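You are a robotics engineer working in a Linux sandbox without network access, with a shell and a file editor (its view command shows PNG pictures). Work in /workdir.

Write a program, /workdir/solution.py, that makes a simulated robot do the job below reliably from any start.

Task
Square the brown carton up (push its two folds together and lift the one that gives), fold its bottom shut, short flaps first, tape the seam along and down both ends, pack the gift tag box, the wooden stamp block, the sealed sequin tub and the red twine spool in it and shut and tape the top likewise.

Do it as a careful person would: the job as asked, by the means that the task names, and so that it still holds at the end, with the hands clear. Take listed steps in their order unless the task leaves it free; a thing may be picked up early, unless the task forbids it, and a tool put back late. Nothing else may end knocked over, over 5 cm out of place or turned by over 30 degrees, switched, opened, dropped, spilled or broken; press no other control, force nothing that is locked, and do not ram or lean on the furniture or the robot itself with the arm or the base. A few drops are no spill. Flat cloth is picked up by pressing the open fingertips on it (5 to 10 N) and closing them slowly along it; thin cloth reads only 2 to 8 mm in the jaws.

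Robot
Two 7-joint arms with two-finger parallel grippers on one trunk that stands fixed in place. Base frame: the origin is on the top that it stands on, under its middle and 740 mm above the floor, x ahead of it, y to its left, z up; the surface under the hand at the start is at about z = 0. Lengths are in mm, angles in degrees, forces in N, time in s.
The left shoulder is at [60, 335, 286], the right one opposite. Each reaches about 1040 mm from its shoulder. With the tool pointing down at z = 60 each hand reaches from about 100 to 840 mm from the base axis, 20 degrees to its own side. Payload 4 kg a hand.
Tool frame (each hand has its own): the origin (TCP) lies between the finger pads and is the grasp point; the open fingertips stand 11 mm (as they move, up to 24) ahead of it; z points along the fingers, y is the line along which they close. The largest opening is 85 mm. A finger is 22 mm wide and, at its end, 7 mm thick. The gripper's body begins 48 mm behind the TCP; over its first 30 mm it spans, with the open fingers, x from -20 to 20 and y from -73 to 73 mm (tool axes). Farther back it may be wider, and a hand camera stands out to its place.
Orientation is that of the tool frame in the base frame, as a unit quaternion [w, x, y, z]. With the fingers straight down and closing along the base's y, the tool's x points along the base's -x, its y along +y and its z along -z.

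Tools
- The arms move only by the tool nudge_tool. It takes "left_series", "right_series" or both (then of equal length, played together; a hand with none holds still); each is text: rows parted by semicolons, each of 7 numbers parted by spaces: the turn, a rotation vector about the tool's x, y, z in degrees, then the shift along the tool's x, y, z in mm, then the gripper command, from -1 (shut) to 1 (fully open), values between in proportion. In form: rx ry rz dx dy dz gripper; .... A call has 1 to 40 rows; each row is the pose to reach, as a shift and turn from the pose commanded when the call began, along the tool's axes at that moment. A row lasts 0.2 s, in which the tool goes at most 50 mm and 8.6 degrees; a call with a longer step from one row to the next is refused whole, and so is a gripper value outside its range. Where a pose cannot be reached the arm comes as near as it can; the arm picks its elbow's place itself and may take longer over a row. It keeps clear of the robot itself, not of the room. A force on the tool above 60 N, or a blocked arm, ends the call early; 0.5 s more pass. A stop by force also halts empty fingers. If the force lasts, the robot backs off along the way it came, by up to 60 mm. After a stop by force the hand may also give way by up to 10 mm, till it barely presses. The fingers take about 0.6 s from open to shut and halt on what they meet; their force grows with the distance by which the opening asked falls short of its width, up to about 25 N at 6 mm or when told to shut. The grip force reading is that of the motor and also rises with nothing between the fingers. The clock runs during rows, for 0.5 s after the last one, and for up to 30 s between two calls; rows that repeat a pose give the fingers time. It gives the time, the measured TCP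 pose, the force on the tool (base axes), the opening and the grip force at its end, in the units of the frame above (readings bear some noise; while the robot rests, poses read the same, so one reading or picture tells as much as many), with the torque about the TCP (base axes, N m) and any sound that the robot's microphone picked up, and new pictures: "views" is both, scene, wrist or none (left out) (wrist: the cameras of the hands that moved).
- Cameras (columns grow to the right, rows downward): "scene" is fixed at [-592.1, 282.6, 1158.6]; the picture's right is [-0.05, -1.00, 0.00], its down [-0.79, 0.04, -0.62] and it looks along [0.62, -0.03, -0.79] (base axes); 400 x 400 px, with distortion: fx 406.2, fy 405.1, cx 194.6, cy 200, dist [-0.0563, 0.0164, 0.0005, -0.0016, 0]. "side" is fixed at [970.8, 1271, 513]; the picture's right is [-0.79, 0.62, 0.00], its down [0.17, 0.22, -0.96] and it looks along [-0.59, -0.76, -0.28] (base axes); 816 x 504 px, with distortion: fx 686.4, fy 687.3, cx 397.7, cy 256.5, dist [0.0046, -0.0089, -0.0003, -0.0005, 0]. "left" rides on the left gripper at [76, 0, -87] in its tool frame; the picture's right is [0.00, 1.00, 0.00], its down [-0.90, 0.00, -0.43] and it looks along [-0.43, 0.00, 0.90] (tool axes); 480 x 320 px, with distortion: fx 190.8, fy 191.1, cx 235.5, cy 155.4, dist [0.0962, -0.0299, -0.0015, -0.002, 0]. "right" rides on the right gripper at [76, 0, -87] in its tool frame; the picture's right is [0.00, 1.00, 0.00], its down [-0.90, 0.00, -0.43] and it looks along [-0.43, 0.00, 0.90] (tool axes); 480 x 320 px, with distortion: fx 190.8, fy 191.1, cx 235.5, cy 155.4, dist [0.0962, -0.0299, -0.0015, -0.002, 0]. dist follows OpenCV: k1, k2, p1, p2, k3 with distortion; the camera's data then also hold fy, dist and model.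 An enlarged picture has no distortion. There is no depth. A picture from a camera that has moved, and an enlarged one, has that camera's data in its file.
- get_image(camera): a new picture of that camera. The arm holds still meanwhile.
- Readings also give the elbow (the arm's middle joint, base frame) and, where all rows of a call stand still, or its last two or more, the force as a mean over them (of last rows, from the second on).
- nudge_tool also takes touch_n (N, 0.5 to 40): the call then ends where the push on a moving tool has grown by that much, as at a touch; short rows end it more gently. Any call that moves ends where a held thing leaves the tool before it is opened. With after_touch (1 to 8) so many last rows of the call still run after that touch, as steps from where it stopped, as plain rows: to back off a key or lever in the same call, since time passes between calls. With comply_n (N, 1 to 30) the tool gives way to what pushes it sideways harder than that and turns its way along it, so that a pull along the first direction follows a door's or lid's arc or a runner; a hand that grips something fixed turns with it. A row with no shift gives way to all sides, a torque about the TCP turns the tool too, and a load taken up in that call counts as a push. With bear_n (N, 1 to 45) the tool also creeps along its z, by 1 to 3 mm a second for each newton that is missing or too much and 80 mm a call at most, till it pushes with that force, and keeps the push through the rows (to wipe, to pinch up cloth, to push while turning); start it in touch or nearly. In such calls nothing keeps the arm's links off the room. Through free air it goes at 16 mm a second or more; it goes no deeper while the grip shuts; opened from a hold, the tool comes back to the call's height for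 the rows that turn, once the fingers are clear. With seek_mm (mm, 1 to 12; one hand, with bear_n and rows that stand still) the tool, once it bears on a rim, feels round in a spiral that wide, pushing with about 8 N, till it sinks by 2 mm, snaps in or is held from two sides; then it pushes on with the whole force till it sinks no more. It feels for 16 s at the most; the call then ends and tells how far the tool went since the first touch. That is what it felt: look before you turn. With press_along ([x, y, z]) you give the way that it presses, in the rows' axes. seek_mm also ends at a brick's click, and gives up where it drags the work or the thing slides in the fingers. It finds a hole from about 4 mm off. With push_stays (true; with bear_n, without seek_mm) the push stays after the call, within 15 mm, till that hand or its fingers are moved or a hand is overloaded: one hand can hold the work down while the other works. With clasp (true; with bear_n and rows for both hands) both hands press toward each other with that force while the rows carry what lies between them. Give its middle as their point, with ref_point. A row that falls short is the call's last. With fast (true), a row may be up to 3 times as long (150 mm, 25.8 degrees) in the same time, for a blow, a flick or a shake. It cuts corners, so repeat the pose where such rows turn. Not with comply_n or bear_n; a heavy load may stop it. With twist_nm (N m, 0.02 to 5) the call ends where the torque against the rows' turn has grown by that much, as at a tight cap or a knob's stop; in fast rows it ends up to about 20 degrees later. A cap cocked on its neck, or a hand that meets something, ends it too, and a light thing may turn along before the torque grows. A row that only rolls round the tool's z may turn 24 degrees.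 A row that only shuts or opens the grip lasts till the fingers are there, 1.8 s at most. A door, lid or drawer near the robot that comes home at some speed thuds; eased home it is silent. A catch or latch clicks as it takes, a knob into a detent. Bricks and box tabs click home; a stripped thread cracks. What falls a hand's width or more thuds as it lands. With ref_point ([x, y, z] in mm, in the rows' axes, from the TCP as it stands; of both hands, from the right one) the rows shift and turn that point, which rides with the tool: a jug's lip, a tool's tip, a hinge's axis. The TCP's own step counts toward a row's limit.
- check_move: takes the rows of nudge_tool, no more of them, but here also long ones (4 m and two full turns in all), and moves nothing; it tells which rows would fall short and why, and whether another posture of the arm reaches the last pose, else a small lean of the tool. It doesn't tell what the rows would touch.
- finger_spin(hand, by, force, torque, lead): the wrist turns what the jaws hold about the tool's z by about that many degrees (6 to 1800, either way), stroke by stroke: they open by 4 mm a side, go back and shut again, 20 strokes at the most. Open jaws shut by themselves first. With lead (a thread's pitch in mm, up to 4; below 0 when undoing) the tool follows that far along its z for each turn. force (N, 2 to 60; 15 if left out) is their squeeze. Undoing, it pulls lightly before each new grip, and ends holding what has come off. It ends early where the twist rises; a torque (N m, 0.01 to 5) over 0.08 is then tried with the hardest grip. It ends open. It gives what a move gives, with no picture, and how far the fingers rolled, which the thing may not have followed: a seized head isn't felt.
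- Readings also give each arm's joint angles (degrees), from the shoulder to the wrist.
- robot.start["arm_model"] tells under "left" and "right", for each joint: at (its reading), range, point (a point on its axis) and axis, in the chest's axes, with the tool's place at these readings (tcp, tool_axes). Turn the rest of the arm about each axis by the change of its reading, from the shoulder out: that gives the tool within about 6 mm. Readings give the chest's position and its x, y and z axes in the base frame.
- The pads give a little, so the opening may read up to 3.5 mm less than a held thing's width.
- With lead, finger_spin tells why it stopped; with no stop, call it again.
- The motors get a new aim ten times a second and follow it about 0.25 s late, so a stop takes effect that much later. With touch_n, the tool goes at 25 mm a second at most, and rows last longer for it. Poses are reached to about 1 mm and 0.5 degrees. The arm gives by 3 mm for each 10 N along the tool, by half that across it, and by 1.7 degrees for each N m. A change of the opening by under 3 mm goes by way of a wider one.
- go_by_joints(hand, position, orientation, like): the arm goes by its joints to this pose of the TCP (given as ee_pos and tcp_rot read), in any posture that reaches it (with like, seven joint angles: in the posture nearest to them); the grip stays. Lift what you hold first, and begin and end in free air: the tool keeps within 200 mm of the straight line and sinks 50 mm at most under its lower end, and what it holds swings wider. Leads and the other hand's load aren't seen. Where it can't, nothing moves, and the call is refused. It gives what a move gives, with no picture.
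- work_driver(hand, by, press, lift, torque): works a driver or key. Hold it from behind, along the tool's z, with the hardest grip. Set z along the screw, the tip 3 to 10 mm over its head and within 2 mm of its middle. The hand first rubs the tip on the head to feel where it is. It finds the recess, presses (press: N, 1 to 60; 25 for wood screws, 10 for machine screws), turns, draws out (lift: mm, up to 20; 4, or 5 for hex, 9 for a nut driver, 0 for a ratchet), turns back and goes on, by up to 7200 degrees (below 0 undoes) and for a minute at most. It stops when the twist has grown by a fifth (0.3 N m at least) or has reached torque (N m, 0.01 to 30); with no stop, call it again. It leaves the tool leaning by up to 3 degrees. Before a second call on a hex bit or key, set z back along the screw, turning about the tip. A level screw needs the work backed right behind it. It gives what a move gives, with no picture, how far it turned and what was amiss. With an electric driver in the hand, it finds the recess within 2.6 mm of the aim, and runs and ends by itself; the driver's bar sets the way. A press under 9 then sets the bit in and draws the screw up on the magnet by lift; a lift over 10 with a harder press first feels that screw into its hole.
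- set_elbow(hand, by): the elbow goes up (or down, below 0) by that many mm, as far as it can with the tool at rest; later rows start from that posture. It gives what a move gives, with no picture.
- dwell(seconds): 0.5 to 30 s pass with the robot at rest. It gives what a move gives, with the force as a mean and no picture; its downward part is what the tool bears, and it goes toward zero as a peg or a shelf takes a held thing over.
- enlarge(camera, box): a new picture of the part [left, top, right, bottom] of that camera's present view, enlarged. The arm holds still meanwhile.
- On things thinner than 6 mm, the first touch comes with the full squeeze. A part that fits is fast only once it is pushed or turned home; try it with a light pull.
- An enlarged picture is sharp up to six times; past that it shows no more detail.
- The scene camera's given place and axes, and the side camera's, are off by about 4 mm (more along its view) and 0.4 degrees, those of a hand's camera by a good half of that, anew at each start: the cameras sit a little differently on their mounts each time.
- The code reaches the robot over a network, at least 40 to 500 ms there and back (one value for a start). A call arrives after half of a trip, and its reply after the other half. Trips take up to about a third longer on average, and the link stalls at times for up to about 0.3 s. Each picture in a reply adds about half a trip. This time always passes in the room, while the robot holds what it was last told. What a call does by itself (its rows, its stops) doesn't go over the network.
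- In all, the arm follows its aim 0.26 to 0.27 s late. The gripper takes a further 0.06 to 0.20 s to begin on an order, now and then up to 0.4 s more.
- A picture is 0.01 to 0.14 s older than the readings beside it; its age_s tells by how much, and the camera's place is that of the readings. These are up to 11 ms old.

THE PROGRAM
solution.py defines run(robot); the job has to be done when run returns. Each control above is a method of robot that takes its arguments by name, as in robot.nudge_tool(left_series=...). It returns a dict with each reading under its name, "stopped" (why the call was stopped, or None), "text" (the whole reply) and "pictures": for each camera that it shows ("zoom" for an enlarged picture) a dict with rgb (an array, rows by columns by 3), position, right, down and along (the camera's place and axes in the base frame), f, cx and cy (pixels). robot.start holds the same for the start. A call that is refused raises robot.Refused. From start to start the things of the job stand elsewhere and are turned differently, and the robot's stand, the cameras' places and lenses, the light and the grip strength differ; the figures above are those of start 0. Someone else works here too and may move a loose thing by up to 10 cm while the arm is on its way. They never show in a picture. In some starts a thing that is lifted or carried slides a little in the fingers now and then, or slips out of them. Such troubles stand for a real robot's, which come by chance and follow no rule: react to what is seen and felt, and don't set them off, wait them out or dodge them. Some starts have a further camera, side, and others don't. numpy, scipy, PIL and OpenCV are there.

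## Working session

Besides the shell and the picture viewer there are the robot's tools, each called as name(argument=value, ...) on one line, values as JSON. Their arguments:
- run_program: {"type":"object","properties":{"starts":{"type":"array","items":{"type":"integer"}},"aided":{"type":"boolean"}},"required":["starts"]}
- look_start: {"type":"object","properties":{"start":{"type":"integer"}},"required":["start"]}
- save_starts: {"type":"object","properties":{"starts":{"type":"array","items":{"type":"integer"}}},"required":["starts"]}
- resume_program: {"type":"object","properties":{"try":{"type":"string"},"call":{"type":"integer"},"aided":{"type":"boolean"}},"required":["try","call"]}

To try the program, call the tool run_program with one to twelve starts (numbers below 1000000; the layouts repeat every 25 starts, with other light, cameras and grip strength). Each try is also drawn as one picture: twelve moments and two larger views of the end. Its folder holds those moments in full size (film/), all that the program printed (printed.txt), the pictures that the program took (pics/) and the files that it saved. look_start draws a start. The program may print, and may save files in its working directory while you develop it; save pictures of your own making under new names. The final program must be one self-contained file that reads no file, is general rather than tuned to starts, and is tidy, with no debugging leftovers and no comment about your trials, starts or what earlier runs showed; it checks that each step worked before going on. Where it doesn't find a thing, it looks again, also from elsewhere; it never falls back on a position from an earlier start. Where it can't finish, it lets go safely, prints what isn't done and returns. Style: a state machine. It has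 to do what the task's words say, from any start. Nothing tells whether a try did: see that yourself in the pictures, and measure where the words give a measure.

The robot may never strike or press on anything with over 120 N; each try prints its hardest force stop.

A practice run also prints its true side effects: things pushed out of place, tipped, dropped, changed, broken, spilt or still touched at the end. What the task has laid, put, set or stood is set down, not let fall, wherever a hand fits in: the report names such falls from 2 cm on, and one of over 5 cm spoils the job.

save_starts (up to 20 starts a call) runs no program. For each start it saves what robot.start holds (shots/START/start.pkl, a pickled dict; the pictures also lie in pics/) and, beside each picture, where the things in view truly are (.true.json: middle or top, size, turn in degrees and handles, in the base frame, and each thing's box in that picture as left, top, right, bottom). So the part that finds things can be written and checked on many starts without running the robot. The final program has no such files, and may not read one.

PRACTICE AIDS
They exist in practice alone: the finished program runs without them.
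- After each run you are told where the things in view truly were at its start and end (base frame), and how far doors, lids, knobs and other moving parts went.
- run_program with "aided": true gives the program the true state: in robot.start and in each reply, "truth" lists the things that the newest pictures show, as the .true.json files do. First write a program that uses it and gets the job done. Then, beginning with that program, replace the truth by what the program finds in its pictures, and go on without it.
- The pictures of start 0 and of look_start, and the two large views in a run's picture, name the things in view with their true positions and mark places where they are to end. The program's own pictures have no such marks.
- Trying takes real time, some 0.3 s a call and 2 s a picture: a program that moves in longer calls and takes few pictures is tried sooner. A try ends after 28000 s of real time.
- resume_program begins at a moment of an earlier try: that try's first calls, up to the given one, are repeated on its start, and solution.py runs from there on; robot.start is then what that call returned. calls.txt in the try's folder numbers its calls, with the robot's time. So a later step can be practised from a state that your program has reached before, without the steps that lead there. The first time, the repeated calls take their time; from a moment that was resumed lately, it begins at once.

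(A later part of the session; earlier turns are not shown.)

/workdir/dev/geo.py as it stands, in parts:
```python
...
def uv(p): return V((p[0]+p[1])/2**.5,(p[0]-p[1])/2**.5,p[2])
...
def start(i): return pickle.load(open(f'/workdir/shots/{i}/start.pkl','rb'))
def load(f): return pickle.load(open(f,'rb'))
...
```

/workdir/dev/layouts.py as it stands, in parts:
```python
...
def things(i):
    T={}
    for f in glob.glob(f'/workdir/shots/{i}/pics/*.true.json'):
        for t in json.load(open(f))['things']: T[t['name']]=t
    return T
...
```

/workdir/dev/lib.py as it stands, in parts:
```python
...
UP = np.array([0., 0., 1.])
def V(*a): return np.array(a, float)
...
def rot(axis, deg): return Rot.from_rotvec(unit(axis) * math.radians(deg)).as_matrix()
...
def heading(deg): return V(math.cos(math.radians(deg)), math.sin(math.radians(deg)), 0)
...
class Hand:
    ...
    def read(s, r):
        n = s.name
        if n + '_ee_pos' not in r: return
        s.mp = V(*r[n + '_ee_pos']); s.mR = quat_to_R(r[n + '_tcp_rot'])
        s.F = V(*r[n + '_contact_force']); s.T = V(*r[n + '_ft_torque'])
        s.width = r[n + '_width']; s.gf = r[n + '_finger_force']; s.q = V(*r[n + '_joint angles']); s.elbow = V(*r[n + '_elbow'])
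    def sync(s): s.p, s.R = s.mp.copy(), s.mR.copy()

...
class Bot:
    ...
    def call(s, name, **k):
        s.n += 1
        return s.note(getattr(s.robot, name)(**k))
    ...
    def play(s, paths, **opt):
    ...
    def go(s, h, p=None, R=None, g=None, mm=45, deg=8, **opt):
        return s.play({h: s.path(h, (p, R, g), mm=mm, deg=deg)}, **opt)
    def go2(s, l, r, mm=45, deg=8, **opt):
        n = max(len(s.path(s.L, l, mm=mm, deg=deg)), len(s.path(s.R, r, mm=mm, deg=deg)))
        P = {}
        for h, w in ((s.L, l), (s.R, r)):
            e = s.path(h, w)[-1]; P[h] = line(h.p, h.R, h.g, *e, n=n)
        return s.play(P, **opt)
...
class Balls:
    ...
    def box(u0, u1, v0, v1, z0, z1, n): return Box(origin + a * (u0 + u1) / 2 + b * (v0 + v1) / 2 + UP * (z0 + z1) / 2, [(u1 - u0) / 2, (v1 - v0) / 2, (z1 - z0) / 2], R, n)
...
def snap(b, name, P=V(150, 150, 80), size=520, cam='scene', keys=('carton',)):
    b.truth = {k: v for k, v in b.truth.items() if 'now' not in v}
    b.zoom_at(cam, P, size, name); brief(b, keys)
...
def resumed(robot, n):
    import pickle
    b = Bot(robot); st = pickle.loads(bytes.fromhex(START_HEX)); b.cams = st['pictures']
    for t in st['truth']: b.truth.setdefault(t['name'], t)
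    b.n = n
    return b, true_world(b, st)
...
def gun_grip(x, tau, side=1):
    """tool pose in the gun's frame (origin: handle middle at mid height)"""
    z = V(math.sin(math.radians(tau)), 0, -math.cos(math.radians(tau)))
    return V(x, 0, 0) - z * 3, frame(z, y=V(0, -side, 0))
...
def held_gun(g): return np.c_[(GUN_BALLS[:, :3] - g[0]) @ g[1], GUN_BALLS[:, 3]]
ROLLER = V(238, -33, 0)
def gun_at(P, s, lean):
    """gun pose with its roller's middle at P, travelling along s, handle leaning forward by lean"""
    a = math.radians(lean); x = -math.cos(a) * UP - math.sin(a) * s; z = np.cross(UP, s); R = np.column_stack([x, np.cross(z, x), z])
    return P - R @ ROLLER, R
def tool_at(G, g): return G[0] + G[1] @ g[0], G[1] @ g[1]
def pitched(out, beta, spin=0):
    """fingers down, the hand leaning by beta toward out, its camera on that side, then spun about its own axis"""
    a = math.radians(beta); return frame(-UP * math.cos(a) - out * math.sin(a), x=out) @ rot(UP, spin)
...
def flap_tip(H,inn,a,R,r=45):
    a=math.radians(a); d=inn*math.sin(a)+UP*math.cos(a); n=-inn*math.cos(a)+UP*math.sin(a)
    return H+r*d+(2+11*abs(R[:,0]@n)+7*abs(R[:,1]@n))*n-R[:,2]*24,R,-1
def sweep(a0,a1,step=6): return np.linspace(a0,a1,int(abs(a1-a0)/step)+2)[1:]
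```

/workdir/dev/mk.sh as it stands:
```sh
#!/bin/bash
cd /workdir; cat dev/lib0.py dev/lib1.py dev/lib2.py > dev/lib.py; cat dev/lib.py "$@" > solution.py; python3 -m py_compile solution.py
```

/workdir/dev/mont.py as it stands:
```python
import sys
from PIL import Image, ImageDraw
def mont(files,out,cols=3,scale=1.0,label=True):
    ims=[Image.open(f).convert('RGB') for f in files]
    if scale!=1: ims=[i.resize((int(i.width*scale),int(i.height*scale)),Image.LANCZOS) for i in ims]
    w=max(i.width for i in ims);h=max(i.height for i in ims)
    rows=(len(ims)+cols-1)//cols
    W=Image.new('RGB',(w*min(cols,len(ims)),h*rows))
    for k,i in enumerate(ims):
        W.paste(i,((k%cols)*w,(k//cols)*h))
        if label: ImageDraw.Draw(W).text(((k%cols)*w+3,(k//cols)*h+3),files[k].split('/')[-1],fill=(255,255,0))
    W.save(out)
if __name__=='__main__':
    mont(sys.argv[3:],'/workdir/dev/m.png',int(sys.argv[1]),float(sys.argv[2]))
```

View /workdir/dev/m.png

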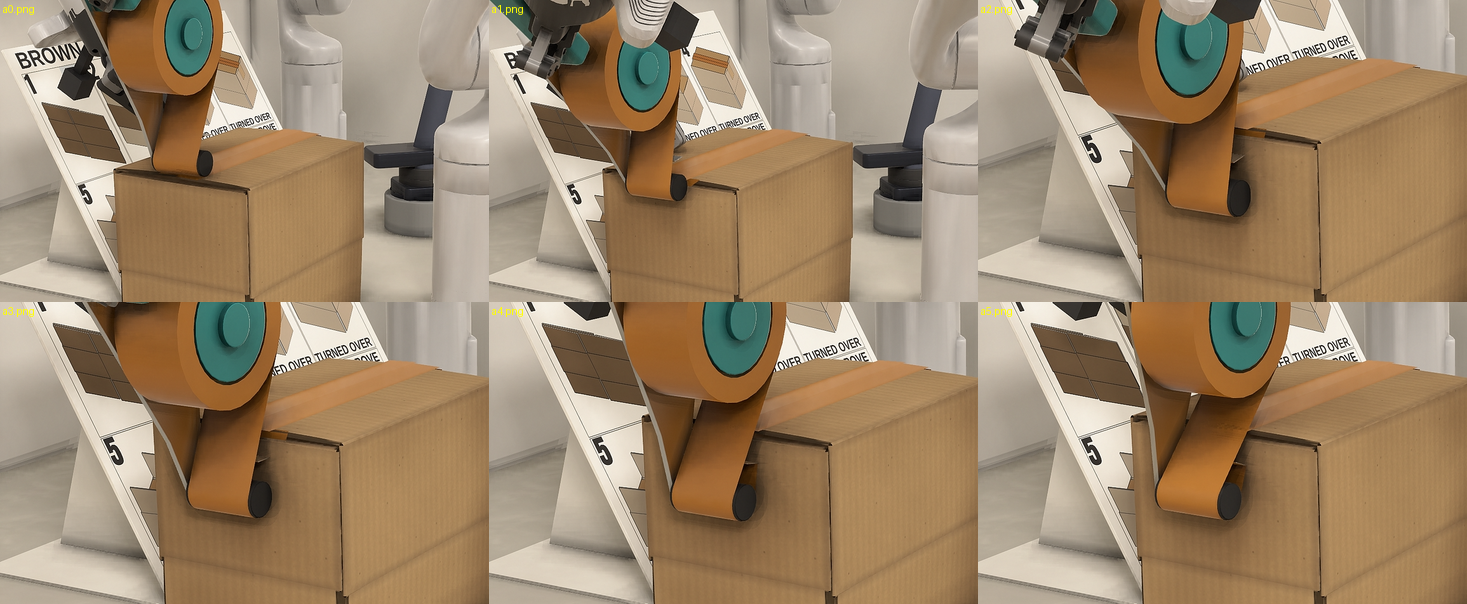

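```bash
cd /workdir; tail -1 runs/041_start13/calls.txt; cat > dev/e3.py <<'EOF'
def run(robot):
    b,w=resumed(robot,195); L,R_=b.L,b.R; L.g=-1; R_.g=-1
    C=V(295,287,0); s=heading(45); ey=heading(-45)
    g=gun_grip(45,50,1); w.held['left']=held_gun(g)
    T=lambda a,z,l: tool_at(gun_at(C+s*a+UP*z,s,l),g); H=180
    def where():
        R=L.mR@g[1].T; P=L.mp-R@g[0]+R@ROLLER-C; print('     roller a %.1f side %.1f z %.1f T'%(P@s,P@ey,P[2]),L.T*10)
    b.go(L,L.p+s*25); L.sync(); b.go(L,*T(140,H-12,50),deg=5); L.sync(); where()
    for a in (123,121,119,117,115):
        b.go(L,*T(a,H-12,50),mm=5); where()
    for z in (-22,-32,-42,-52,-62,-72):
        b.go(L,*T(115,H+z,50),mm=5); where()
    b.go(L,*T(118,H-72,38),deg=3); where()
    b.go(L,*T(160,H-50,38)); b.go(L,*T(190,H+20,38));snap(b,'a2',C+UP*160+s*110,200,'side')
EOF
dev/mk.sh dev/hex_start.py dev/e3.py
```

```text
195 347.4 s enlarge
```

resume_program(try="041_start13", call=195, aided=true)

```text
start 13: the program ran to its end; ended at 369 s after 17 calls; force stops 0; side effects: order box back bottom is still touched; tape gun is still touched; picture: runs/042_start13/film.png
truly, at the start (base frame, mm): brown carton middle [113.0, 198.0, 2.0], turned -135.0 degrees; gift tag box middle [307.0, 579.0, 20.0], turned 48.0 degrees; brown carton inside top [82.0, 230.0, 79.0], turned -135.0 degrees; wooden stamp block middle [396.0, 427.0, 16.0], turned 41.0 degrees; sealed sequin tub middle [458.0, 497.0, 29.0], turned 45.0 degrees; red twine spool middle [375.0, 526.0, 34.0], turned -135.0 degrees; carton leaflet middle [325.0, -14.0, 133.0], turned -135.0 degrees; order tray middle [371.0, 515.0, 5.0], turned 45.0 degrees
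truly, at the end (base frame, mm): brown carton middle [239.0, 340.0, 126.0], turned -134.0 degrees; gift tag box middle [322.0, 585.0, 20.0], turned 53.0 degrees; brown carton inside top [294.0, 287.0, 171.0], turned -134.0 degrees; wooden stamp block middle [421.0, 440.0, 16.0], turned 45.0 degrees; sealed sequin tub middle [478.0, 514.0, 29.0], turned 49.0 degrees; red twine spool middle [393.0, 538.0, 34.0], turned -130.0 degrees; brown carton back bottom flap middle [318.0, 256.0, 178.0], turned to 88.5 degrees (shut 90.0, open 0.0); teal tape gun middle [465.0, 455.0, 344.0], turned -135.0 degrees; brown carton back wall middle [346.0, 230.0, 126.0], turned to 92.4 degrees (shut 90.0, open 0.0); brown carton left bottom flap middle [342.0, 339.0, 172.0], turned to 92.4 degrees (shut 90.0, open 0.0); brown carton front bottom flap middle [266.0, 314.0, 178.0], turned to 88.0 degrees (shut 90.0, open 0.0); brown carton left wall middle [369.0, 366.0, 126.0], turned to 87.6 degrees (shut 90.0, open 0.0); brown carton right wall middle [215.0, 204.0, 127.0], turned to 87.6 degrees (shut 90.0, open 0.0); brown carton back top flap middle [346.0, 229.0, 38.0], turned to -0.7 degrees (shut 90.0, open 0.0); brown carton left top flap middle [369.0, 366.0, 41.0], turned to 0.0 degrees (shut 90.0, open 0.0); brown carton front top flap middle [239.0, 339.0, 38.0], turned to 1.8 degrees (shut 90.0, open 0.0)
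truly, parts that move: brown carton back bottom flap turns from 90 (shut) to 0 (open) degrees: 88.1 at the start, 88.1 to 88.5 on the way, 88.5 at the end; brown carton back wall turns from 90 (shut) to 0 (open) degrees: 92.6 at the start, 92.4 to 92.6 on the way, 92.4 at the end; brown carton left bottom flap turns from 90 (shut) to 0 (open) degrees: 92.4 at the start, 92.4 to 92.4 on the way, 92.4 at the end; brown carton front bottom flap turns from 90 (shut) to 0 (open) degrees: 88 at the start, 88 to 88.1 on the way, 88 at the end; brown carton left wall turns from 90 (shut) to 0 (open) degrees: 87.4 at the start, 87.4 to 87.6 on the way, 87.6 at the end; brown carton right wall turns from 90 (shut) to 0 (open) degrees: 87.4 at the start, 87.4 to 87.6 on the way, 87.6 at the end; brown carton back top flap turns from 90 (shut) to 0 (open) degrees: 0.8 at the start, -0.7 to 0.8 on the way, -0.7 at the end; brown carton left top flap turns from 90 (shut) to 0 (open) degrees: 0 at the start, 0 to 0 on the way, 0 at the end
06  -58  115   69   -7   97 -138]  
     roller a 142.9 side -0.3 z 167.3 T [ 2.3 -2.2  0.1]
#198 t353 l [471.3 467.  318.5] err 0.9/0.4 F [ 0.1 -0.4 -3.3] w 22.1 q [ 104  -57  114   73   -8   95 -138]  
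     roller a 122.7 side -0.3 z 168.4 T [ 2.  -2.2 -0.1]
#199 t354 l [470.9 466.  319.1] err 1.6/0.1 F [ 1.1  1.  -4.1] w 22.1 q [ 104  -57  114   74   -8   94 -137]  
     roller a 122.5 side 0.1 z 168.4 T [ 4.2 -4.3  0.4]
#200 t355 l [469.7 465.3 319. ] err 2.3/0.5 F [ 3.   3.2 -3.8] w 22.1 q [ 103  -56  114   74   -8   94 -137]  
     roller a 122.6 side -0.3 z 167.0 T [ 5.4 -5.8 -0.1]
#201 t356 l [469.1 464.3 319.8] err 3.3/0.9 F [ 3.   3.  -3.1] w 22.1 q [ 103  -56  114   75   -8   94 -137]  heard: rip
     roller a 122.5 side -0.2 z 167.0 T [ 6.7 -6.9  0. ]
#202 t357 l [467.7 463.7 319.8] err 3.9/1.5 F [ 4.3  3.1 -4.7] w 22.1 q [ 102  -56  114   76   -8   93 -137]  
     roller a 122.5 side 0.0 z 165.8 T [ 8.1 -9.4  0.3]
#203 t358 l [467.9 464.  309. ] err 4.1/1.2 F [ 4.3  4.4 -3.1] w 22.1 q [ 103  -57  114   76   -7   92 -136]  heard: rip
     roller a 122.1 side -0.4 z 155.7 T [ 7.9 -8.  -0.5]
#204 t359 l [467.9 463.8 299.5] err 4.0/1.3 F [ 5.4  3.5 -4.2] w 22.1 q [ 102  -57  114   77   -7   91 -135]  
     roller a 122.3 side -0.1 z 145.9 T [ 8.1 -8.7  0. ]
#205 t360 l [467.9 463.7 289.9] err 4.0/1.3 F [ 4.9  4.5 -4. ] w 22.1 q [ 102  -58  115   78   -6   90 -135]  heard: rip
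     roller a 122.2 side 0.0 z 136.3 T [ 7.9 -8.2 -0.2]
#206 t362 l [468.  463.5 280.2] err 4.0/1.2 F [ 4.7  4.9 -3.4] w 22.1 q [ 103  -59  115   78   -6   89 -134]  
     roller a 121.8 side -0.0 z 126.9 T [ 8.2 -8.1 -0.5]
#207 t363 l [467.6 463.5 269.6] err 3.6/1.3 F [ 5.5  4.1 -2.7] w 22.1 q [ 102  -59  116   79   -5   88 -134]  
     roller a 121.9 side -0.1 z 116.0 T [ 8.2 -8.6  0. ]
#208 t364 l [467.5 463.5 259.7] err 3.6/1.3 F [ 4.2  4.1 -3.3] w 22.1 q [ 102  -60  116   80   -5   87 -133]  
     roller a 121.8 side -0.1 z 106.1 T [ 7.8 -8.4 -0.2]
#209 t366 l [447.7 444.  284.6] err 7.3/1.4 F [6.6 8.  0.2] w 22.1 q [  95  -51  110   90   -4   78 -128]  
     roller a 128.5 side -0.4 z 108.4 T [ 6.2 -4.6 -2.6]
#210 t367 l [473.4 468.5 302.9] err 1.4/0.7 F [-1.1  0.2 -5. ] w 22.1 q [ 100  -53  112   80   -4   86 -131]  
#211 t368 l [494.4 489.5 374.1] err 0.3/0.6 F [ 0.   0.2 -4.5] w 22.1 q [ 105  -52  111   64   -6   98 -136]  heard: snap
    brown carton [239, 340, 126] yaw -134 tilt 90, back B=88.5, front B=88, front T=1.8, left B=92.4, left wall=87.6, right wall=87.6
```

```bash
cd /workdir; head -12 runs/042_start13/printed.txt | cut -c1-200
```

```text
#196 t349 l [423.9 417.9 329.5] err 5.8/2.0 F [ 0.4 -0.1 -4.1] w 22.1 q [  82  -38   98  101   -7   70 -121]  
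#197 t351 l [483.9 478.7 319.9] err 1.3/0.8 F [ 0.2  0.3 -3.7] w 22.1 q [ 106  -58  115   69   -7   97 -138]  
     roller a 142.9 side -0.3 z 167.3 T [ 2.3 -2.2  0.1]
#198 t353 l [471.3 467.  318.5] err 0.9/0.4 F [ 0.1 -0.4 -3.3] w 22.1 q [ 104  -57  114   73   -8   95 -138]  
     roller a 122.7 side -0.3 z 168.4 T [ 2.  -2.2 -0.1]
#199 t354 l [470.9 466.  319.1] err 1.6/0.1 F [ 1.1  1.  -4.1] w 22.1 q [ 104  -57  114   74   -8   94 -137]  
     roller a 122.5 side 0.1 z 168.4 T [ 4.2 -4.3  0.4]
#200 t355 l [469.7 465.3 319. ] err 2.3/0.5 F [ 3.   3.2 -3.8] w 22.1 q [ 103  -56  114   74   -8   94 -137]  
     roller a 122.6 side -0.3 z 167.0 T [ 5.4 -5.8 -0.1]
#201 t356 l [469.1 464.3 319.8] err 3.3/0.9 F [ 3.   3.  -3.1] w 22.1 q [ 103  -56  114   75   -8   94 -137]  heard: rip
     roller a 122.5 side -0.2 z 167.0 T [ 6.7 -6.9  0. ]
#202 t357 l [467.7 463.7 319.8] err 3.9/1.5 F [ 4.3  3.1 -4.7] w 22.1 q [ 102  -56  114   76   -8   93 -137]  
```

View /workdir/runs/042_start13/a2.png

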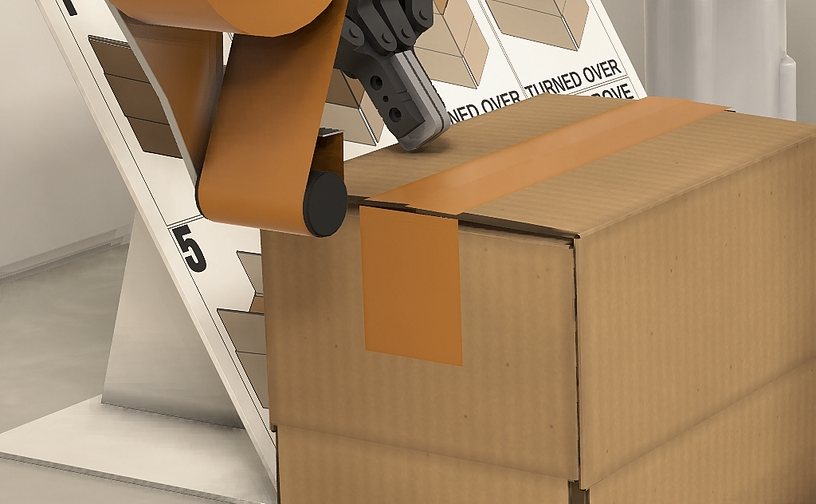

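```bash
cd /workdir
cat > dev/e3.py <<'EOF'
def run(robot):
    b,w=resumed(robot,109); L,R_=b.L,b.R; L.g=R_.g=-1
    C=V(281,287,0); ex=heading(-130); ey=heading(-40)
    HL,HR=C-ey*77+UP*178,C+ey*77+UP*178
    Rl=rot(ex,10)@pitched(-ex,25); Rr=pitched(heading(-90),25,110)
    l,r=flap_tip(HL,ey,-15,Rl,55),flap_tip(HR,-ey,-15,Rr,55)
    b.go2((L.p+UP*80,),(R_.p+UP*80,)); b.go(L,l[0]+UP*45-ex*60,Rl); b.go(R_,r[0]+UP*45,Rr); b.go2((l[0]+UP*45,),(None,)); b.go2(l,r)
    snap(b,'g0',C+UP*150,400,'side')
    a0=-15
    for a1 in (10,20,35,50,70,95):
        A=sweep(a0,a1); a0=a1
        b.play({L:[flap_tip(HL,ey,a,Rl,55) for a in A],R_:[flap_tip(HR,-ey,a,Rr,55) for a in A]})
        snap(b,'g%d'%a1,C+UP*150,400,'side')
EOF
dev/mk.sh dev/hex_start.py dev/e3.py
```

```text
(no output)
```

resume_program(try="034_start13", call=109, aided=true)

```text
start 13: the program crashed; ended at 195 s after 15 calls; force stops 0; side effects: order box back bottom is still touched; order box front bottom is still touched; picture: runs/043_start13/film.png
truly, at the start (base frame, mm): brown carton middle [113.0, 198.0, 2.0], turned -135.0 degrees; gift tag box middle [307.0, 579.0, 20.0], turned 48.0 degrees; brown carton inside top [82.0, 230.0, 79.0], turned -135.0 degrees; wooden stamp block middle [396.0, 427.0, 16.0], turned 41.0 degrees; sealed sequin tub middle [458.0, 497.0, 29.0], turned 45.0 degrees; red twine spool middle [375.0, 526.0, 34.0], turned -135.0 degrees; carton leaflet middle [325.0, -14.0, 133.0], turned -135.0 degrees; order tray middle [371.0, 515.0, 5.0], turned 45.0 degrees
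truly, at the end (base frame, mm): brown carton middle [219.0, 348.0, 127.0], turned -131.0 degrees; gift tag box middle [322.0, 585.0, 20.0], turned 53.0 degrees; brown carton inside top [277.0, 298.0, 171.0], turned -131.0 degrees; wooden stamp block middle [421.0, 440.0, 16.0], turned 45.0 degrees; sealed sequin tub middle [478.0, 514.0, 29.0], turned 49.0 degrees; red twine spool middle [393.0, 538.0, 34.0], turned -130.0 degrees; brown carton front bottom flap middle [221.0, 346.0, 215.0], turned to 4.5 degrees (shut 90.0, open 0.0); brown carton back bottom flap middle [333.0, 250.0, 215.0], turned to 4.9 degrees (shut 90.0, open 0.0); brown carton left bottom flap middle [329.0, 358.0, 194.0], turned to 56.7 degrees (shut 90.0, open 0.0); brown carton back wall middle [335.0, 248.0, 127.0], turned to 90.2 degrees (shut 90.0, open 0.0); brown carton right bottom flap middle [226.0, 238.0, 193.0], turned to 59.1 degrees (shut 90.0, open 0.0); brown carton left wall middle [350.0, 383.0, 127.0], turned to 89.8 degrees (shut 90.0, open 0.0); brown carton right wall middle [204.0, 213.0, 127.0], turned to 89.8 degrees (shut 90.0, open 0.0); brown carton front top flap middle [220.0, 347.0, 38.0], turned to 2.2 degrees (shut 90.0, open 0.0); brown carton back top flap middle [335.0, 248.0, 38.0], turned to 1.3 degrees (shut 90.0, open 0.0); brown carton left top flap middle [350.0, 383.0, 42.0], turned to 0.0 degrees (shut 90.0, open 0.0)
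truly, parts that move: brown carton left top flap turns from 90 (shut) to 0 (open) degrees: 0 at the start, 0 to 0 on the way, 0 at the end; brown carton front top flap turns from 90 (shut) to 0 (open) degrees: 0 at the start, 0 to 4.1 on the way, 2.2 at the end; brown carton back top flap turns from 90 (shut) to 0 (open) degrees: 0 at the start, -1.2 to 1.3 on the way, 1.3 at the end; brown carton left wall turns from 90 (shut) to 0 (open) degrees: 2 at the start, 2 to 135.1 on the way, 89.8 at the end; brown carton back wall turns from 90 (shut) to 0 (open) degrees: 178 at the start, 45 to 178 on the way, 90.2 at the end; brown carton left bottom flap turns from 90 (shut) to 0 (open) degrees: 0 at the start, 0 to 107.1 on the way, 56.7 at the end; brown carton front bottom flap turns from 90 (shut) to 0 (open) degrees: 0 at the start, -1.5 to 5 on the way, 4.5 at the end; brown carton back bottom flap turns from 90 (shut) to 0 (open) degrees: 0 at the start, -0.8 to 4.9 on the way, 4.9 at the end
.1 q [-20  -1  16 124 -15  79  -7]  
#116 t187 r [348.1 220.4 256.6] err 7.3/0.8 F [ 4.9 -5.6 -0.6] w 0.0 q [-108  -33 -148   80  -40   57  130]  
    brown carton [229, 338, 127] yaw -132 tilt 90, back B=4.8, front B=4.6, left B=56.3, left wall=89.8, right B=59.2, right wall=89.8
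#118 t189 l [225.9 347.3 254.7] err 9.3/1.5 F [-20.   18.6   2.4] w 0.1 q [-19   0  15 124 -15  79  -8]  
#118 t189 r [350.1 221.4 255.4] err 19.3/2.0 F [ 19.5 -19.4   0.6] w 0.0 q [-107  -34 -147   79  -39   58  129]  
    brown carton [231, 337, 127] yaw -132 tilt 90, back B=4.9, front B=5, left B=56.4, left wall=89.9, right B=59.2, right wall=89.9
#120 t191 l [210.9 363.  251. ] err 45.0/7.8 F [-2.1  1.   2.3] w 0.1 q [-18   0  14 124  -9  79 -10] stopped in row 3 (left hand): the arm was blocked 
#120 t191 r [334.4 235.  256.3] err 16.0/2.0 F [ 2.5 -2.2  1.1] w 0.0 q [-104  -34 -146   78  -39   57  128] stopped in row 3 (left hand): the arm was blocked 
    brown carton [215, 351, 126] yaw -132 tilt 89, back B=4.9, front B=4.5, front T=4.1, left B=56.6, left wall=89.8, right B=59.1, right wall=89.8
#122 t194 l [217.  364.  241.2] err 54.3/8.7 F [-1.5  1.4  0.9] w 0.1 q [-17   1  13 124  -9  77 -11] stopped in row 3 (left hand): the arm was blocked 
#122 t194 r [338.8 233.7 254.9] err 34.9/2.7 F [ 2.2 -1.4 -0.9] w 0.0 q [-104  -34 -146   79  -40   56  127] stopped in row 3 (left hand): the arm was blocked 
    brown carton [219, 348, 127] yaw -131 tilt 90, back B=4.9, front B=4.5, front T=2.2, left B=56.7, left wall=89.8, right B=59.1, right wall=89.8
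Traceback (most recent call last):
  File "solution.py", line 373, in run
    b.play({L:[flap_tip(HL,ey,a,Rl,55) for a in A],R_:[flap_tip(HR,-ey,a,Rr,55) for a in A]})
    ~~~~~~^^^^^^^^^^^^^^^^^^^^^^^^^^^^^^^^^^^^^^^^^^^^^^^^^^^^^^^^^^^^^^^^^^^^^^^^^^^^^^^^^^^
  File "solution.py", line 62, in play
    r = s.call('nudge_tool', **k, **opt)
  File "solution.py", line 54, in call
    return s.note(getattr(s.robot, name)(**k))
                  ~~~~~~~~~~~~~~~~~~~~~~^^^^^
Refused: row 1 steps farther than a row can; nothing moved
```

```bash
cd /workdir; head -18 runs/043_start13/printed.txt | cut -c1-160; python3 dev/mont.py 3 0.5 runs/043_start13/g{0,20,35,50,70,95}.png
```

```text
#110 t177 l [325.9 345.9 304.8] err 0.4/0.3 F [0.4 0.  0. ] w 0.1 q [ -9   8  10 103 -13  88 -30]  
#110 t177 r [224.9 221.4 304.1] err 1.0/0.0 F [ 0.1 -0.4  0.1] w 0.0 q [ -91  -25 -159   81   -1   56  160]  
#111 t179 l [246.4 408.1 295.3] err 0.5/0.4 F [ 0.4 -0.6  0.2] w 0.1 q [-24   4  20 112 -13  89  -1]  
#112 t182 r [361.2 208.9 293.6] err 0.8/0.2 F [-0.8  0.   0.9] w 0.0 q [-110  -32 -147   76  -39   64  130]  
#113 t183 l [208.6 362.8 295.6] err 1.5/0.1 F [-0.3 -0.1  0.3] w 0.1 q [-22  -5  17 120 -12  88  -6]  
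#113 t183 r [360.9 208.9 293.9] err 1.0/0.4 F [-0.1 -0.1  0. ] w 0.0 q [-110  -32 -147   76  -39   63  130]  
#114 t184 l [207.  362.2 251. ] err 1.3/0.4 F [-0.6 -0.2  0. ] w 0.1 q [-22  -1  18 126 -13  79  -2]  
#114 t184 r [361.8 208.6 248.3] err 0.8/0.4 F [-0.2  0.3  0. ] w 0.0 q [-110  -34 -148   81  -42   57  135]  
    brown carton [225, 340, 127] yaw -130 tilt 90, front B=-1.5, left B=56.3, left wall=87.1, right B=59.2, right wall=87.1
#116 t187 l [223.3 348.8 255.3] err 2.7/0.4 F [-5.2  5.8 -0.9] w 0.1 q [-20  -1  16 124 -15  79  -7]  
#116 t187 r [348.1 220.4 256.6] err 7.3/0.8 F [ 4.9 -5.6 -0.6] w 0.0 q [-108  -33 -148   80  -40   57  130]  
    brown carton [229, 338, 127] yaw -132 tilt 90, back B=4.8, front B=4.6, left B=56.3, left wall=89.8, right B=59.2, right wall=89.8
#118 t189 l [225.9 347.3 254.7] err 9.3/1.5 F [-20.   18.6   2.4] w 0.1 q [-19   0  15 124 -15  79  -8]  
#118 t189 r [350.1 221.4 255.4] err 19.3/2.0 F [ 19.5 -19.4   0.6] w 0.0 q [-107  -34 -147   79  -39   58  129]  
    brown carton [231, 337, 127] yaw -132 tilt 90, back B=4.9, front B=5, left B=56.4, left wall=89.9, right B=59.2, right wall=89.9
#120 t191 l [210.9 363.  251. ] err 45.0/7.8 F [-2.1  1.   2.3] w 0.1 q [-18   0  14 124  -9  79 -10] stopped in row 3 (left hand): the arm was blocked 
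#120 t191 r [334.4 235.  256.3] err 16.0/2.0 F [ 2.5 -2.2  1.1] w 0.0 q [-104  -34 -146   78  -39   57  128] stopped in row 3 (left hand): the arm was blocked 
    brown carton [215, 351, 126] yaw -132 tilt 89, back B=4.9, front B=4.5, front T=4.1, left B=56.6, left wall=89.8, right B=59.1, right wall=89.8Traceback (most recent call last):
  File "/workdir/dev/mont.py", line 14, in <module>
    mont(sys.argv[3:],'/workdir/dev/m.png',int(sys.argv[1]),float(sys.argv[2]))
    ~~~~^^^^^^^^^^^^^^^^^^^^^^^^^^^^^^^^^^^^^^^^^^^^^^^^^^^^^^^^^^^^^^^^^^^^^^^
  File "/workdir/dev/mont.py", line 4, in mont
    ims=[Image.open(f).convert('RGB') for f in files]
         ~~~~~~~~~~^^^
    fp = builtins.open(filename, "rb")
FileNotFoundError: [Errno 2] No such file or directory: 'runs/043_start13/g70.png'
```

View /workdir/dev/m.png

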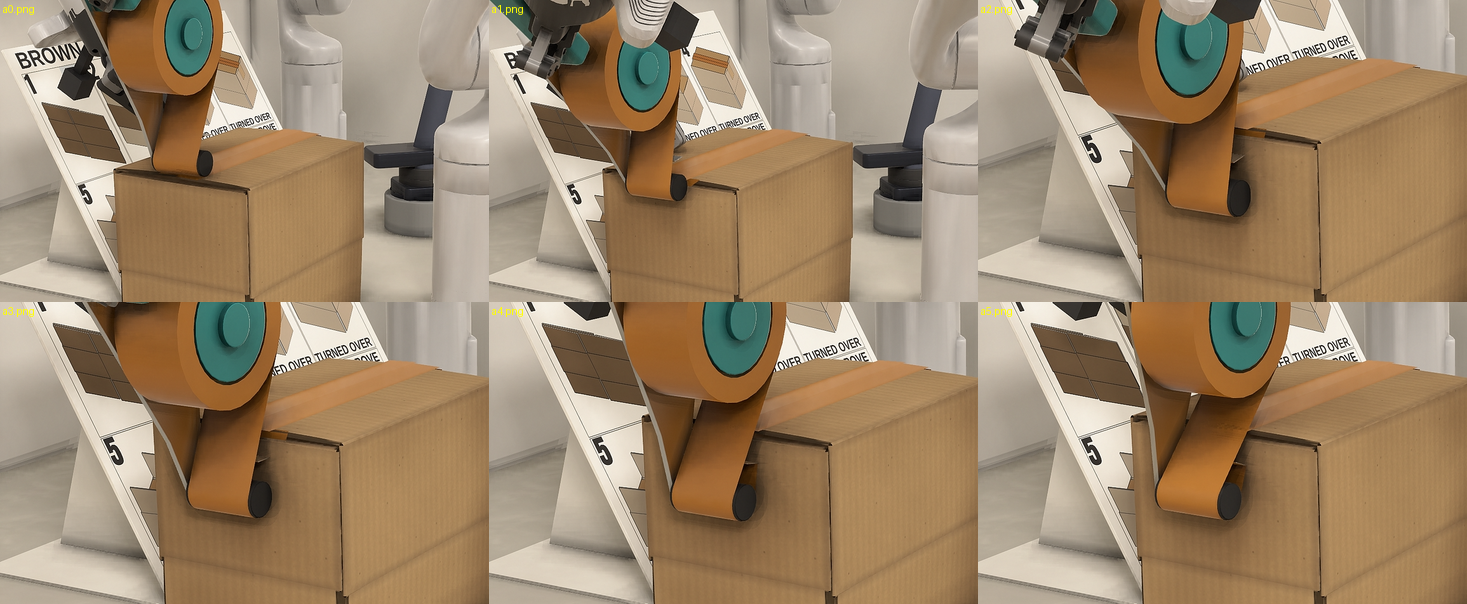

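```bash
cd /workdir; cat > dev/e3.py <<'EOF'
def run(robot):
    b,w=resumed(robot,107); L,R_=b.L,b.R; L.g=R_.g=-1; b.verbose=False
    C=V(281,287,0); ex=heading(-130); ey=heading(-40)
    HL,HR=C-ex*112+UP*174,C+ex*112+UP*174
    a0=120
    be=lambda a: np.interp(a,[0,90,145,165],[35,15,5,0])
    for a1,dw in ((123,20),(60,0),(123,30),(60,0),(123,60),(60,0),(60,20)):
        A=sweep(a0,a1,10); a0=a1
        b.play({L:[flap_tip(HL,ex,a,pitched(-ex,be(a))) for a in A],R_:[flap_tip(HR,-ex,a,pitched(ex,be(a))) for a in A]})
        for k in range(dw//10): b.call('dwell',seconds=10); print('%.0f %.2f %.2f'%(b.last['t'],np.linalg.norm(L.F),np.linalg.norm(R_.F)),end='; ')
        snap(b,'f%d'%a1,C+UP*150,500,'side')
EOF
dev/mk.sh dev/hex_start.py dev/e3.py
```

```text
(no output)
```

resume_program(try="034_start13", call=107, aided=true)

```text
start 13: the program ran to its end; ended at 331 s after 27 calls; force stops 0; side effects: none; picture: runs/044_start13/film.png
truly, at the start (base frame, mm): brown carton middle [113.0, 198.0, 2.0], turned -135.0 degrees; gift tag box middle [307.0, 579.0, 20.0], turned 48.0 degrees; brown carton inside top [82.0, 230.0, 79.0], turned -135.0 degrees; wooden stamp block middle [396.0, 427.0, 16.0], turned 41.0 degrees; sealed sequin tub middle [458.0, 497.0, 29.0], turned 45.0 degrees; red twine spool middle [375.0, 526.0, 34.0], turned -135.0 degrees; carton leaflet middle [325.0, -14.0, 133.0], turned -135.0 degrees; order tray middle [371.0, 515.0, 5.0], turned 45.0 degrees
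truly, at the end (base frame, mm): brown carton middle [227.0, 340.0, 127.0], turned -130.0 degrees; gift tag box middle [322.0, 585.0, 20.0], turned 53.0 degrees; brown carton inside top [286.0, 291.0, 171.0], turned -130.0 degrees; wooden stamp block middle [421.0, 440.0, 16.0], turned 45.0 degrees; sealed sequin tub middle [478.0, 514.0, 29.0], turned 49.0 degrees; red twine spool middle [393.0, 538.0, 34.0], turned -130.0 degrees; brown carton left bottom flap middle [332.0, 348.0, 186.0], turned to 71.2 degrees (shut 90.0, open 0.0); brown carton right bottom flap middle [237.0, 230.0, 182.0], turned to 76.6 degrees (shut 90.0, open 0.0); brown carton right wall middle [212.0, 203.0, 127.0], turned to 87.4 degrees (shut 90.0, open 0.0); brown carton left wall middle [356.0, 374.0, 127.0], turned to 87.4 degrees (shut 90.0, open 0.0); brown carton front bottom flap middle [227.0, 341.0, 215.0], turned to -1.3 degrees (shut 90.0, open 0.0); brown carton back bottom flap middle [341.0, 237.0, 215.0], turned to -0.7 degrees (shut 90.0, open 0.0); brown carton back wall middle [341.0, 237.0, 127.0], turned to 92.6 degrees (shut 90.0, open 0.0); brown carton right top flap middle [212.0, 203.0, 42.0], turned to -0.0 degrees (shut 90.0, open 0.0); brown carton left top flap middle [356.0, 374.0, 42.0], turned to 0.0 degrees (shut 90.0, open 0.0); brown carton front top flap middle [228.0, 340.0, 38.0], turned to 0.6 degrees (shut 90.0, open 0.0)
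truly, parts that move: brown carton left top flap turns from 90 (shut) to 0 (open) degrees: 0 at the start, 0 to 0 on the way, 0 at the end; brown carton front top flap turns from 90 (shut) to 0 (open) degrees: 0 at the start, 0 to 0.9 on the way, 0.6 at the end; brown carton back top flap turns from 90 (shut) to 0 (open) degrees: 0 at the start, 0 to 1.4 on the way, 0.8 at the end; brown carton left wall turns from 90 (shut) to 0 (open) degrees: 2 at the start, 2 to 135.1 on the way, 87.4 at the end; brown carton back wall turns from 90 (shut) to 0 (open) degrees: 178 at the start, 45 to 178 on the way, 92.6 at the end; brown carton left bottom flap turns from 90 (shut) to 0 (open) degrees: 0 at the start, 0 to 118.6 on the way, 71.2 at the end; brown carton front bottom flap turns from 90 (shut) to 0 (open) degrees: 0 at the start, -1.5 to 0.2 on the way, -1.3 at the end; brown carton back bottom flap turns from 90 (shut) to 0 (open) degrees: 0 at the start, -0.8 to 0 on the way, -0.7 at the end
184 3.99 6.03; 195 4.37 3.90;     brown carton [228, 342, 126] yaw -130 tilt 90, front B=-1.5, left B=117.4, left wall=87.2, right B=127, right wall=87.2
    brown carton [228, 341, 127] yaw -130 tilt 90, left B=70.5, left wall=87.4, right B=76.6, right wall=87.4
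212 3.59 4.13; 223 4.09 4.32; 234 3.73 4.88;     brown carton [228, 341, 126] yaw -130 tilt 90, left B=118.4, left wall=87.5, right B=126.1, right wall=87.5
    brown carton [228, 341, 127] yaw -130 tilt 90, left B=71.1, left wall=87.4, right B=76.6, right wall=87.4
250 3.09 4.28; 261 3.01 4.17; 272 2.94 4.34; 283 3.11 3.31; 294 3.42 4.67; 304 3.04 4.06;     brown carton [227, 341, 126] yaw -130 tilt 90, left B=118.5, left wall=87.4, right B=125.3, right wall=87.4
    brown carton [227, 340, 127] yaw -130 tilt 90, left B=71.2, left wall=87.4, right B=76.6, right wall=87.4
320 0.77 1.40; 331 0.62 0.14;     brown carton [227, 340, 127] yaw -130 tilt 90, left B=71.2, left wall=87.4, right B=76.6, right wall=87.4
```

```bash
cd /workdir
cat > dev/t.py <<'EOF'
exec(open('/workdir/dev/layouts.py').read())
import pickle
for i in range(25):
    st=pickle.load(open(f'/workdir/shots/{i}/start.pkl','rb')); T=things(i)
    f=lambda n:('%4d %4d %4d'%(*uv(V(*T[n]['centre']))[:2],(T[n]['yaw']+135+180)%360-180) if n in T else '-')
    print('%2d'%i,'L',np.round(st['left_ee_pos']).astype(int),'R',np.round(st['right_ee_pos']).astype(int),np.round(st['right_joint angles'][:3]).astype(int),'| C',f('brown carton'),'| leaf',f('carton leaflet'),'| tray',f('order tray'),'| gun',f('teal tape gun'),'side' in st['pictures'])
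EOF
python3 dev/t.py; cat dev/geo.py dev/layouts.py | head -70
```

```text
 0 L [483 529 275] R [ 364 -258  244] [-103  -28  -86] | C  257  -15    8 | leaf  263  279   -9 | tray  524  -55 -165 | gun - True
 1 L [476 583 255] R [ 364 -258  245] [-103  -28  -86] | C  251  -28  -17 | leaf  184  258   11 | tray  620   10   39 | gun - True
 2 L [407 477 273] R [ 364 -258  244] [-103  -28  -86] | C  248  -20   -9 | leaf  214  289   19 | tray  639  -12  -29 | gun - True
 3 L [396 501 327] R [ 364 -258  244] [-105  -39  -77] | C  219  -60    0 | leaf  219  239    0 | tray  526  -30 -121 | gun - True
 4 L [404 479 331] R [ 364 -258  244] [-103  -28  -86] | C  214  -48   12 | leaf  172  219   11 | tray  548  -24   -6 | gun - True
 5 L [393 597 340] R [ 364 -258  244] [-66 -26 -50] | C  193  -69   -5 | leaf  199  214    7 | tray  608  -70   61 | gun - True
 6 L [380 260 334] R [ 440 -135  338] [  0  20 -39] | C   24  208   35 | leaf  176  475   38 | tray  374   29   -8 | gun - True
 7 L [413 472 351] R [ 364 -258  244] [-105  -40  -76] | C  170  -60    0 | leaf  170  239    0 | tray  574 -119 -108 | gun - True
 8 L [404 443 313] R [ 364 -258  244] [-106  -43  -73] | C  214  -57    2 | leaf  252  201   -2 | tray  617 -108  -98 | gun - True
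 9 L [408 592 339] R [ 364 -258  244] [-105  -39  -77] | C  219  -60    0 | leaf  219  239    0 | tray  597  -60   16 | gun - True
10 L [446 488 254] R [ 364 -258  244] [-104  -36  -80] | C  216  -77   -2 | leaf  190  205    0 | tray  711  -70  -12 | gun - True
11 L [345 523 354] R [ 364 -258  244] [-105  -39  -77] | C  243  -20   15 | leaf  183  261    1 | tray  605   96  -16 | gun - True
12 L [473 586 249] R [ 364 -258  244] [-103  -28  -86] | C  219  -60    0 | leaf  219  239    0 | tray  589  -58  130 | gun - True
13 L [385 495 334] R [ 364 -258  244] [-109  -50  -68] | C  219  -60    0 | leaf  219  239    0 | tray  626 -101 -180 | gun - True
14 L [367 492 328] R [ 364 -258  244] [-104  -37  -78] | C  246  -26   15 | leaf  255  263    9 | tray  656  -53  -14 | gun - True
15 L [463 573 311] R [ 364 -258  244] [-104  -37  -78] | C  219  -60    0 | leaf  219  239    0 | tray  557   74  176 | gun - True
16 L [436 450 282] R [ 364 -258  244] [-105  -40  -76] | C  178  -35  -12 | leaf  180  234   13 | tray  589  -41   67 | gun - True
17 L [451 600 262] R [ 364 -258  244] [-107  -44  -73] | C  219  -60    0 | leaf  219  239    0 | tray  644  -62  110 | gun - True
18 L [376 392 310] R [ 364 -258  244] [-104  -37  -78] | C  192  -26  -25 | leaf  195  273   -2 | tray  668 -108  -76 | gun - True
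19 L [493 603 255] R [ 364 -258  244] [-105  -38  -78] | C  219  -60    0 | leaf  219  239    0 | tray  509  -61  -49 | gun - True
20 L [422 623 261] R [ 364 -258  244] [-103  -28  -86] | C  219  -60    0 | leaf  219  239    0 | tray  618  -36  108 | gun - True
21 L [441 508 323] R [ 364 -258  244] [-105  -39  -77] | C  219  -60    0 | leaf  219  239    0 | tray  620  -96  110 | gun - True
22 L [406 456 353] R [ 364 -258  244] [-72 -30 -50] | C  174  -77    0 | leaf  204  232   18 | tray  584 -101    8 | gun - True
23 L [419 190 270] R [ 439 -138  319] [ -1  20 -40] | C   -7  220   51 | leaf  140  436   57 | tray  391   31  -51 | gun - True
24 L [413 627 300] R [ 364 -258  244] [-104  -37  -78] | C  179  -52   14 | leaf  190  260    2 | tray  631  -24 -142 | gun - True
exec(open('/workdir/dev/lib.py').read())
import pickle, glob, os
def tri(obs):
    A=np.zeros((3,3));b=np.zeros(3)
    for c,u in obs:
        d=unit(ray(c,u)); M=np.eye(3)-np.outer(d,d); A+=M;b+=M@c['position']
    return np.linalg.solve(A,b)
def uv(p): return V((p[0]+p[1])/2**.5,(p[0]-p[1])/2**.5,p[2])
def xy(u,v,z=0): return V((u+v)/2**.5,(u-v)/2**.5,z)
def start(i): return pickle.load(open(f'/workdir/shots/{i}/start.pkl','rb'))
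def load(f): return pickle.load(open(f,'rb'))
def topview(c,x0,x1,y0,y1,z=0,res=2.):
    xs=np.arange(x1,x0,-res); ys=np.arange(y1,y0,-res)
    X,Y=np.meshgrid(xs,ys,indexing='ij'); P=np.stack([X,Y,np.full_like(X,z)],-1)
    U=project(c,P).astype(np.float32)
    d=P-c['position']; zz=d@c['along']; bad=(zz<1)|(np.hypot(d@c['right'],d@c['down'])>1.6*zz)
    U[bad]=-10
    return cv2.remap(c['rgb'],U[...,0],U[...,1],cv2.INTER_LINEAR)
exec(open('/workdir/dev/geo.py').read())
def things(i):
    T={}
    for f in glob.glob(f'/workdir/shots/{i}/pics/*.true.json'):
        for t in json.load(open(f))['things']: T[t['name']]=t
    return T
def rect(c,yaw,x0,x1,y0,y1):
    a,b=heading(yaw)[:2],heading(yaw+90)[:2]; c=np.array(c[:2])
    return np.array([c+a*x+b*y for x,y in((x0,y0),(x1,y0),(x1,y1),(x0,y1))])
def outline(P,step=8):
    return np.concatenate([np.linspace(a,b,int(np.linalg.norm(b-a)/step)+1) for a,b in zip(P,np.roll(P,-1,0))])
def circle(c,r): return np.array(c[:2])+r*np.array([heading(a)[:2] for a in range(0,360,10)])
def obstacles(i):
    T=things(i); O={'mast':circle((0,0),48),'bracket':rect((0,0),0,-105,75,-25,25),'lb':circle((60,335),48),'rb':circle((60,-335),48)}
    t=T['carton leaflet']; O['leaf']=rect(t['centre'],t['yaw'],-210,210,-96,96)
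    t=T['order tray']; O['tray']=rect(t['centre'],t['yaw'],-100,100,-140,140)
    return T,O
```

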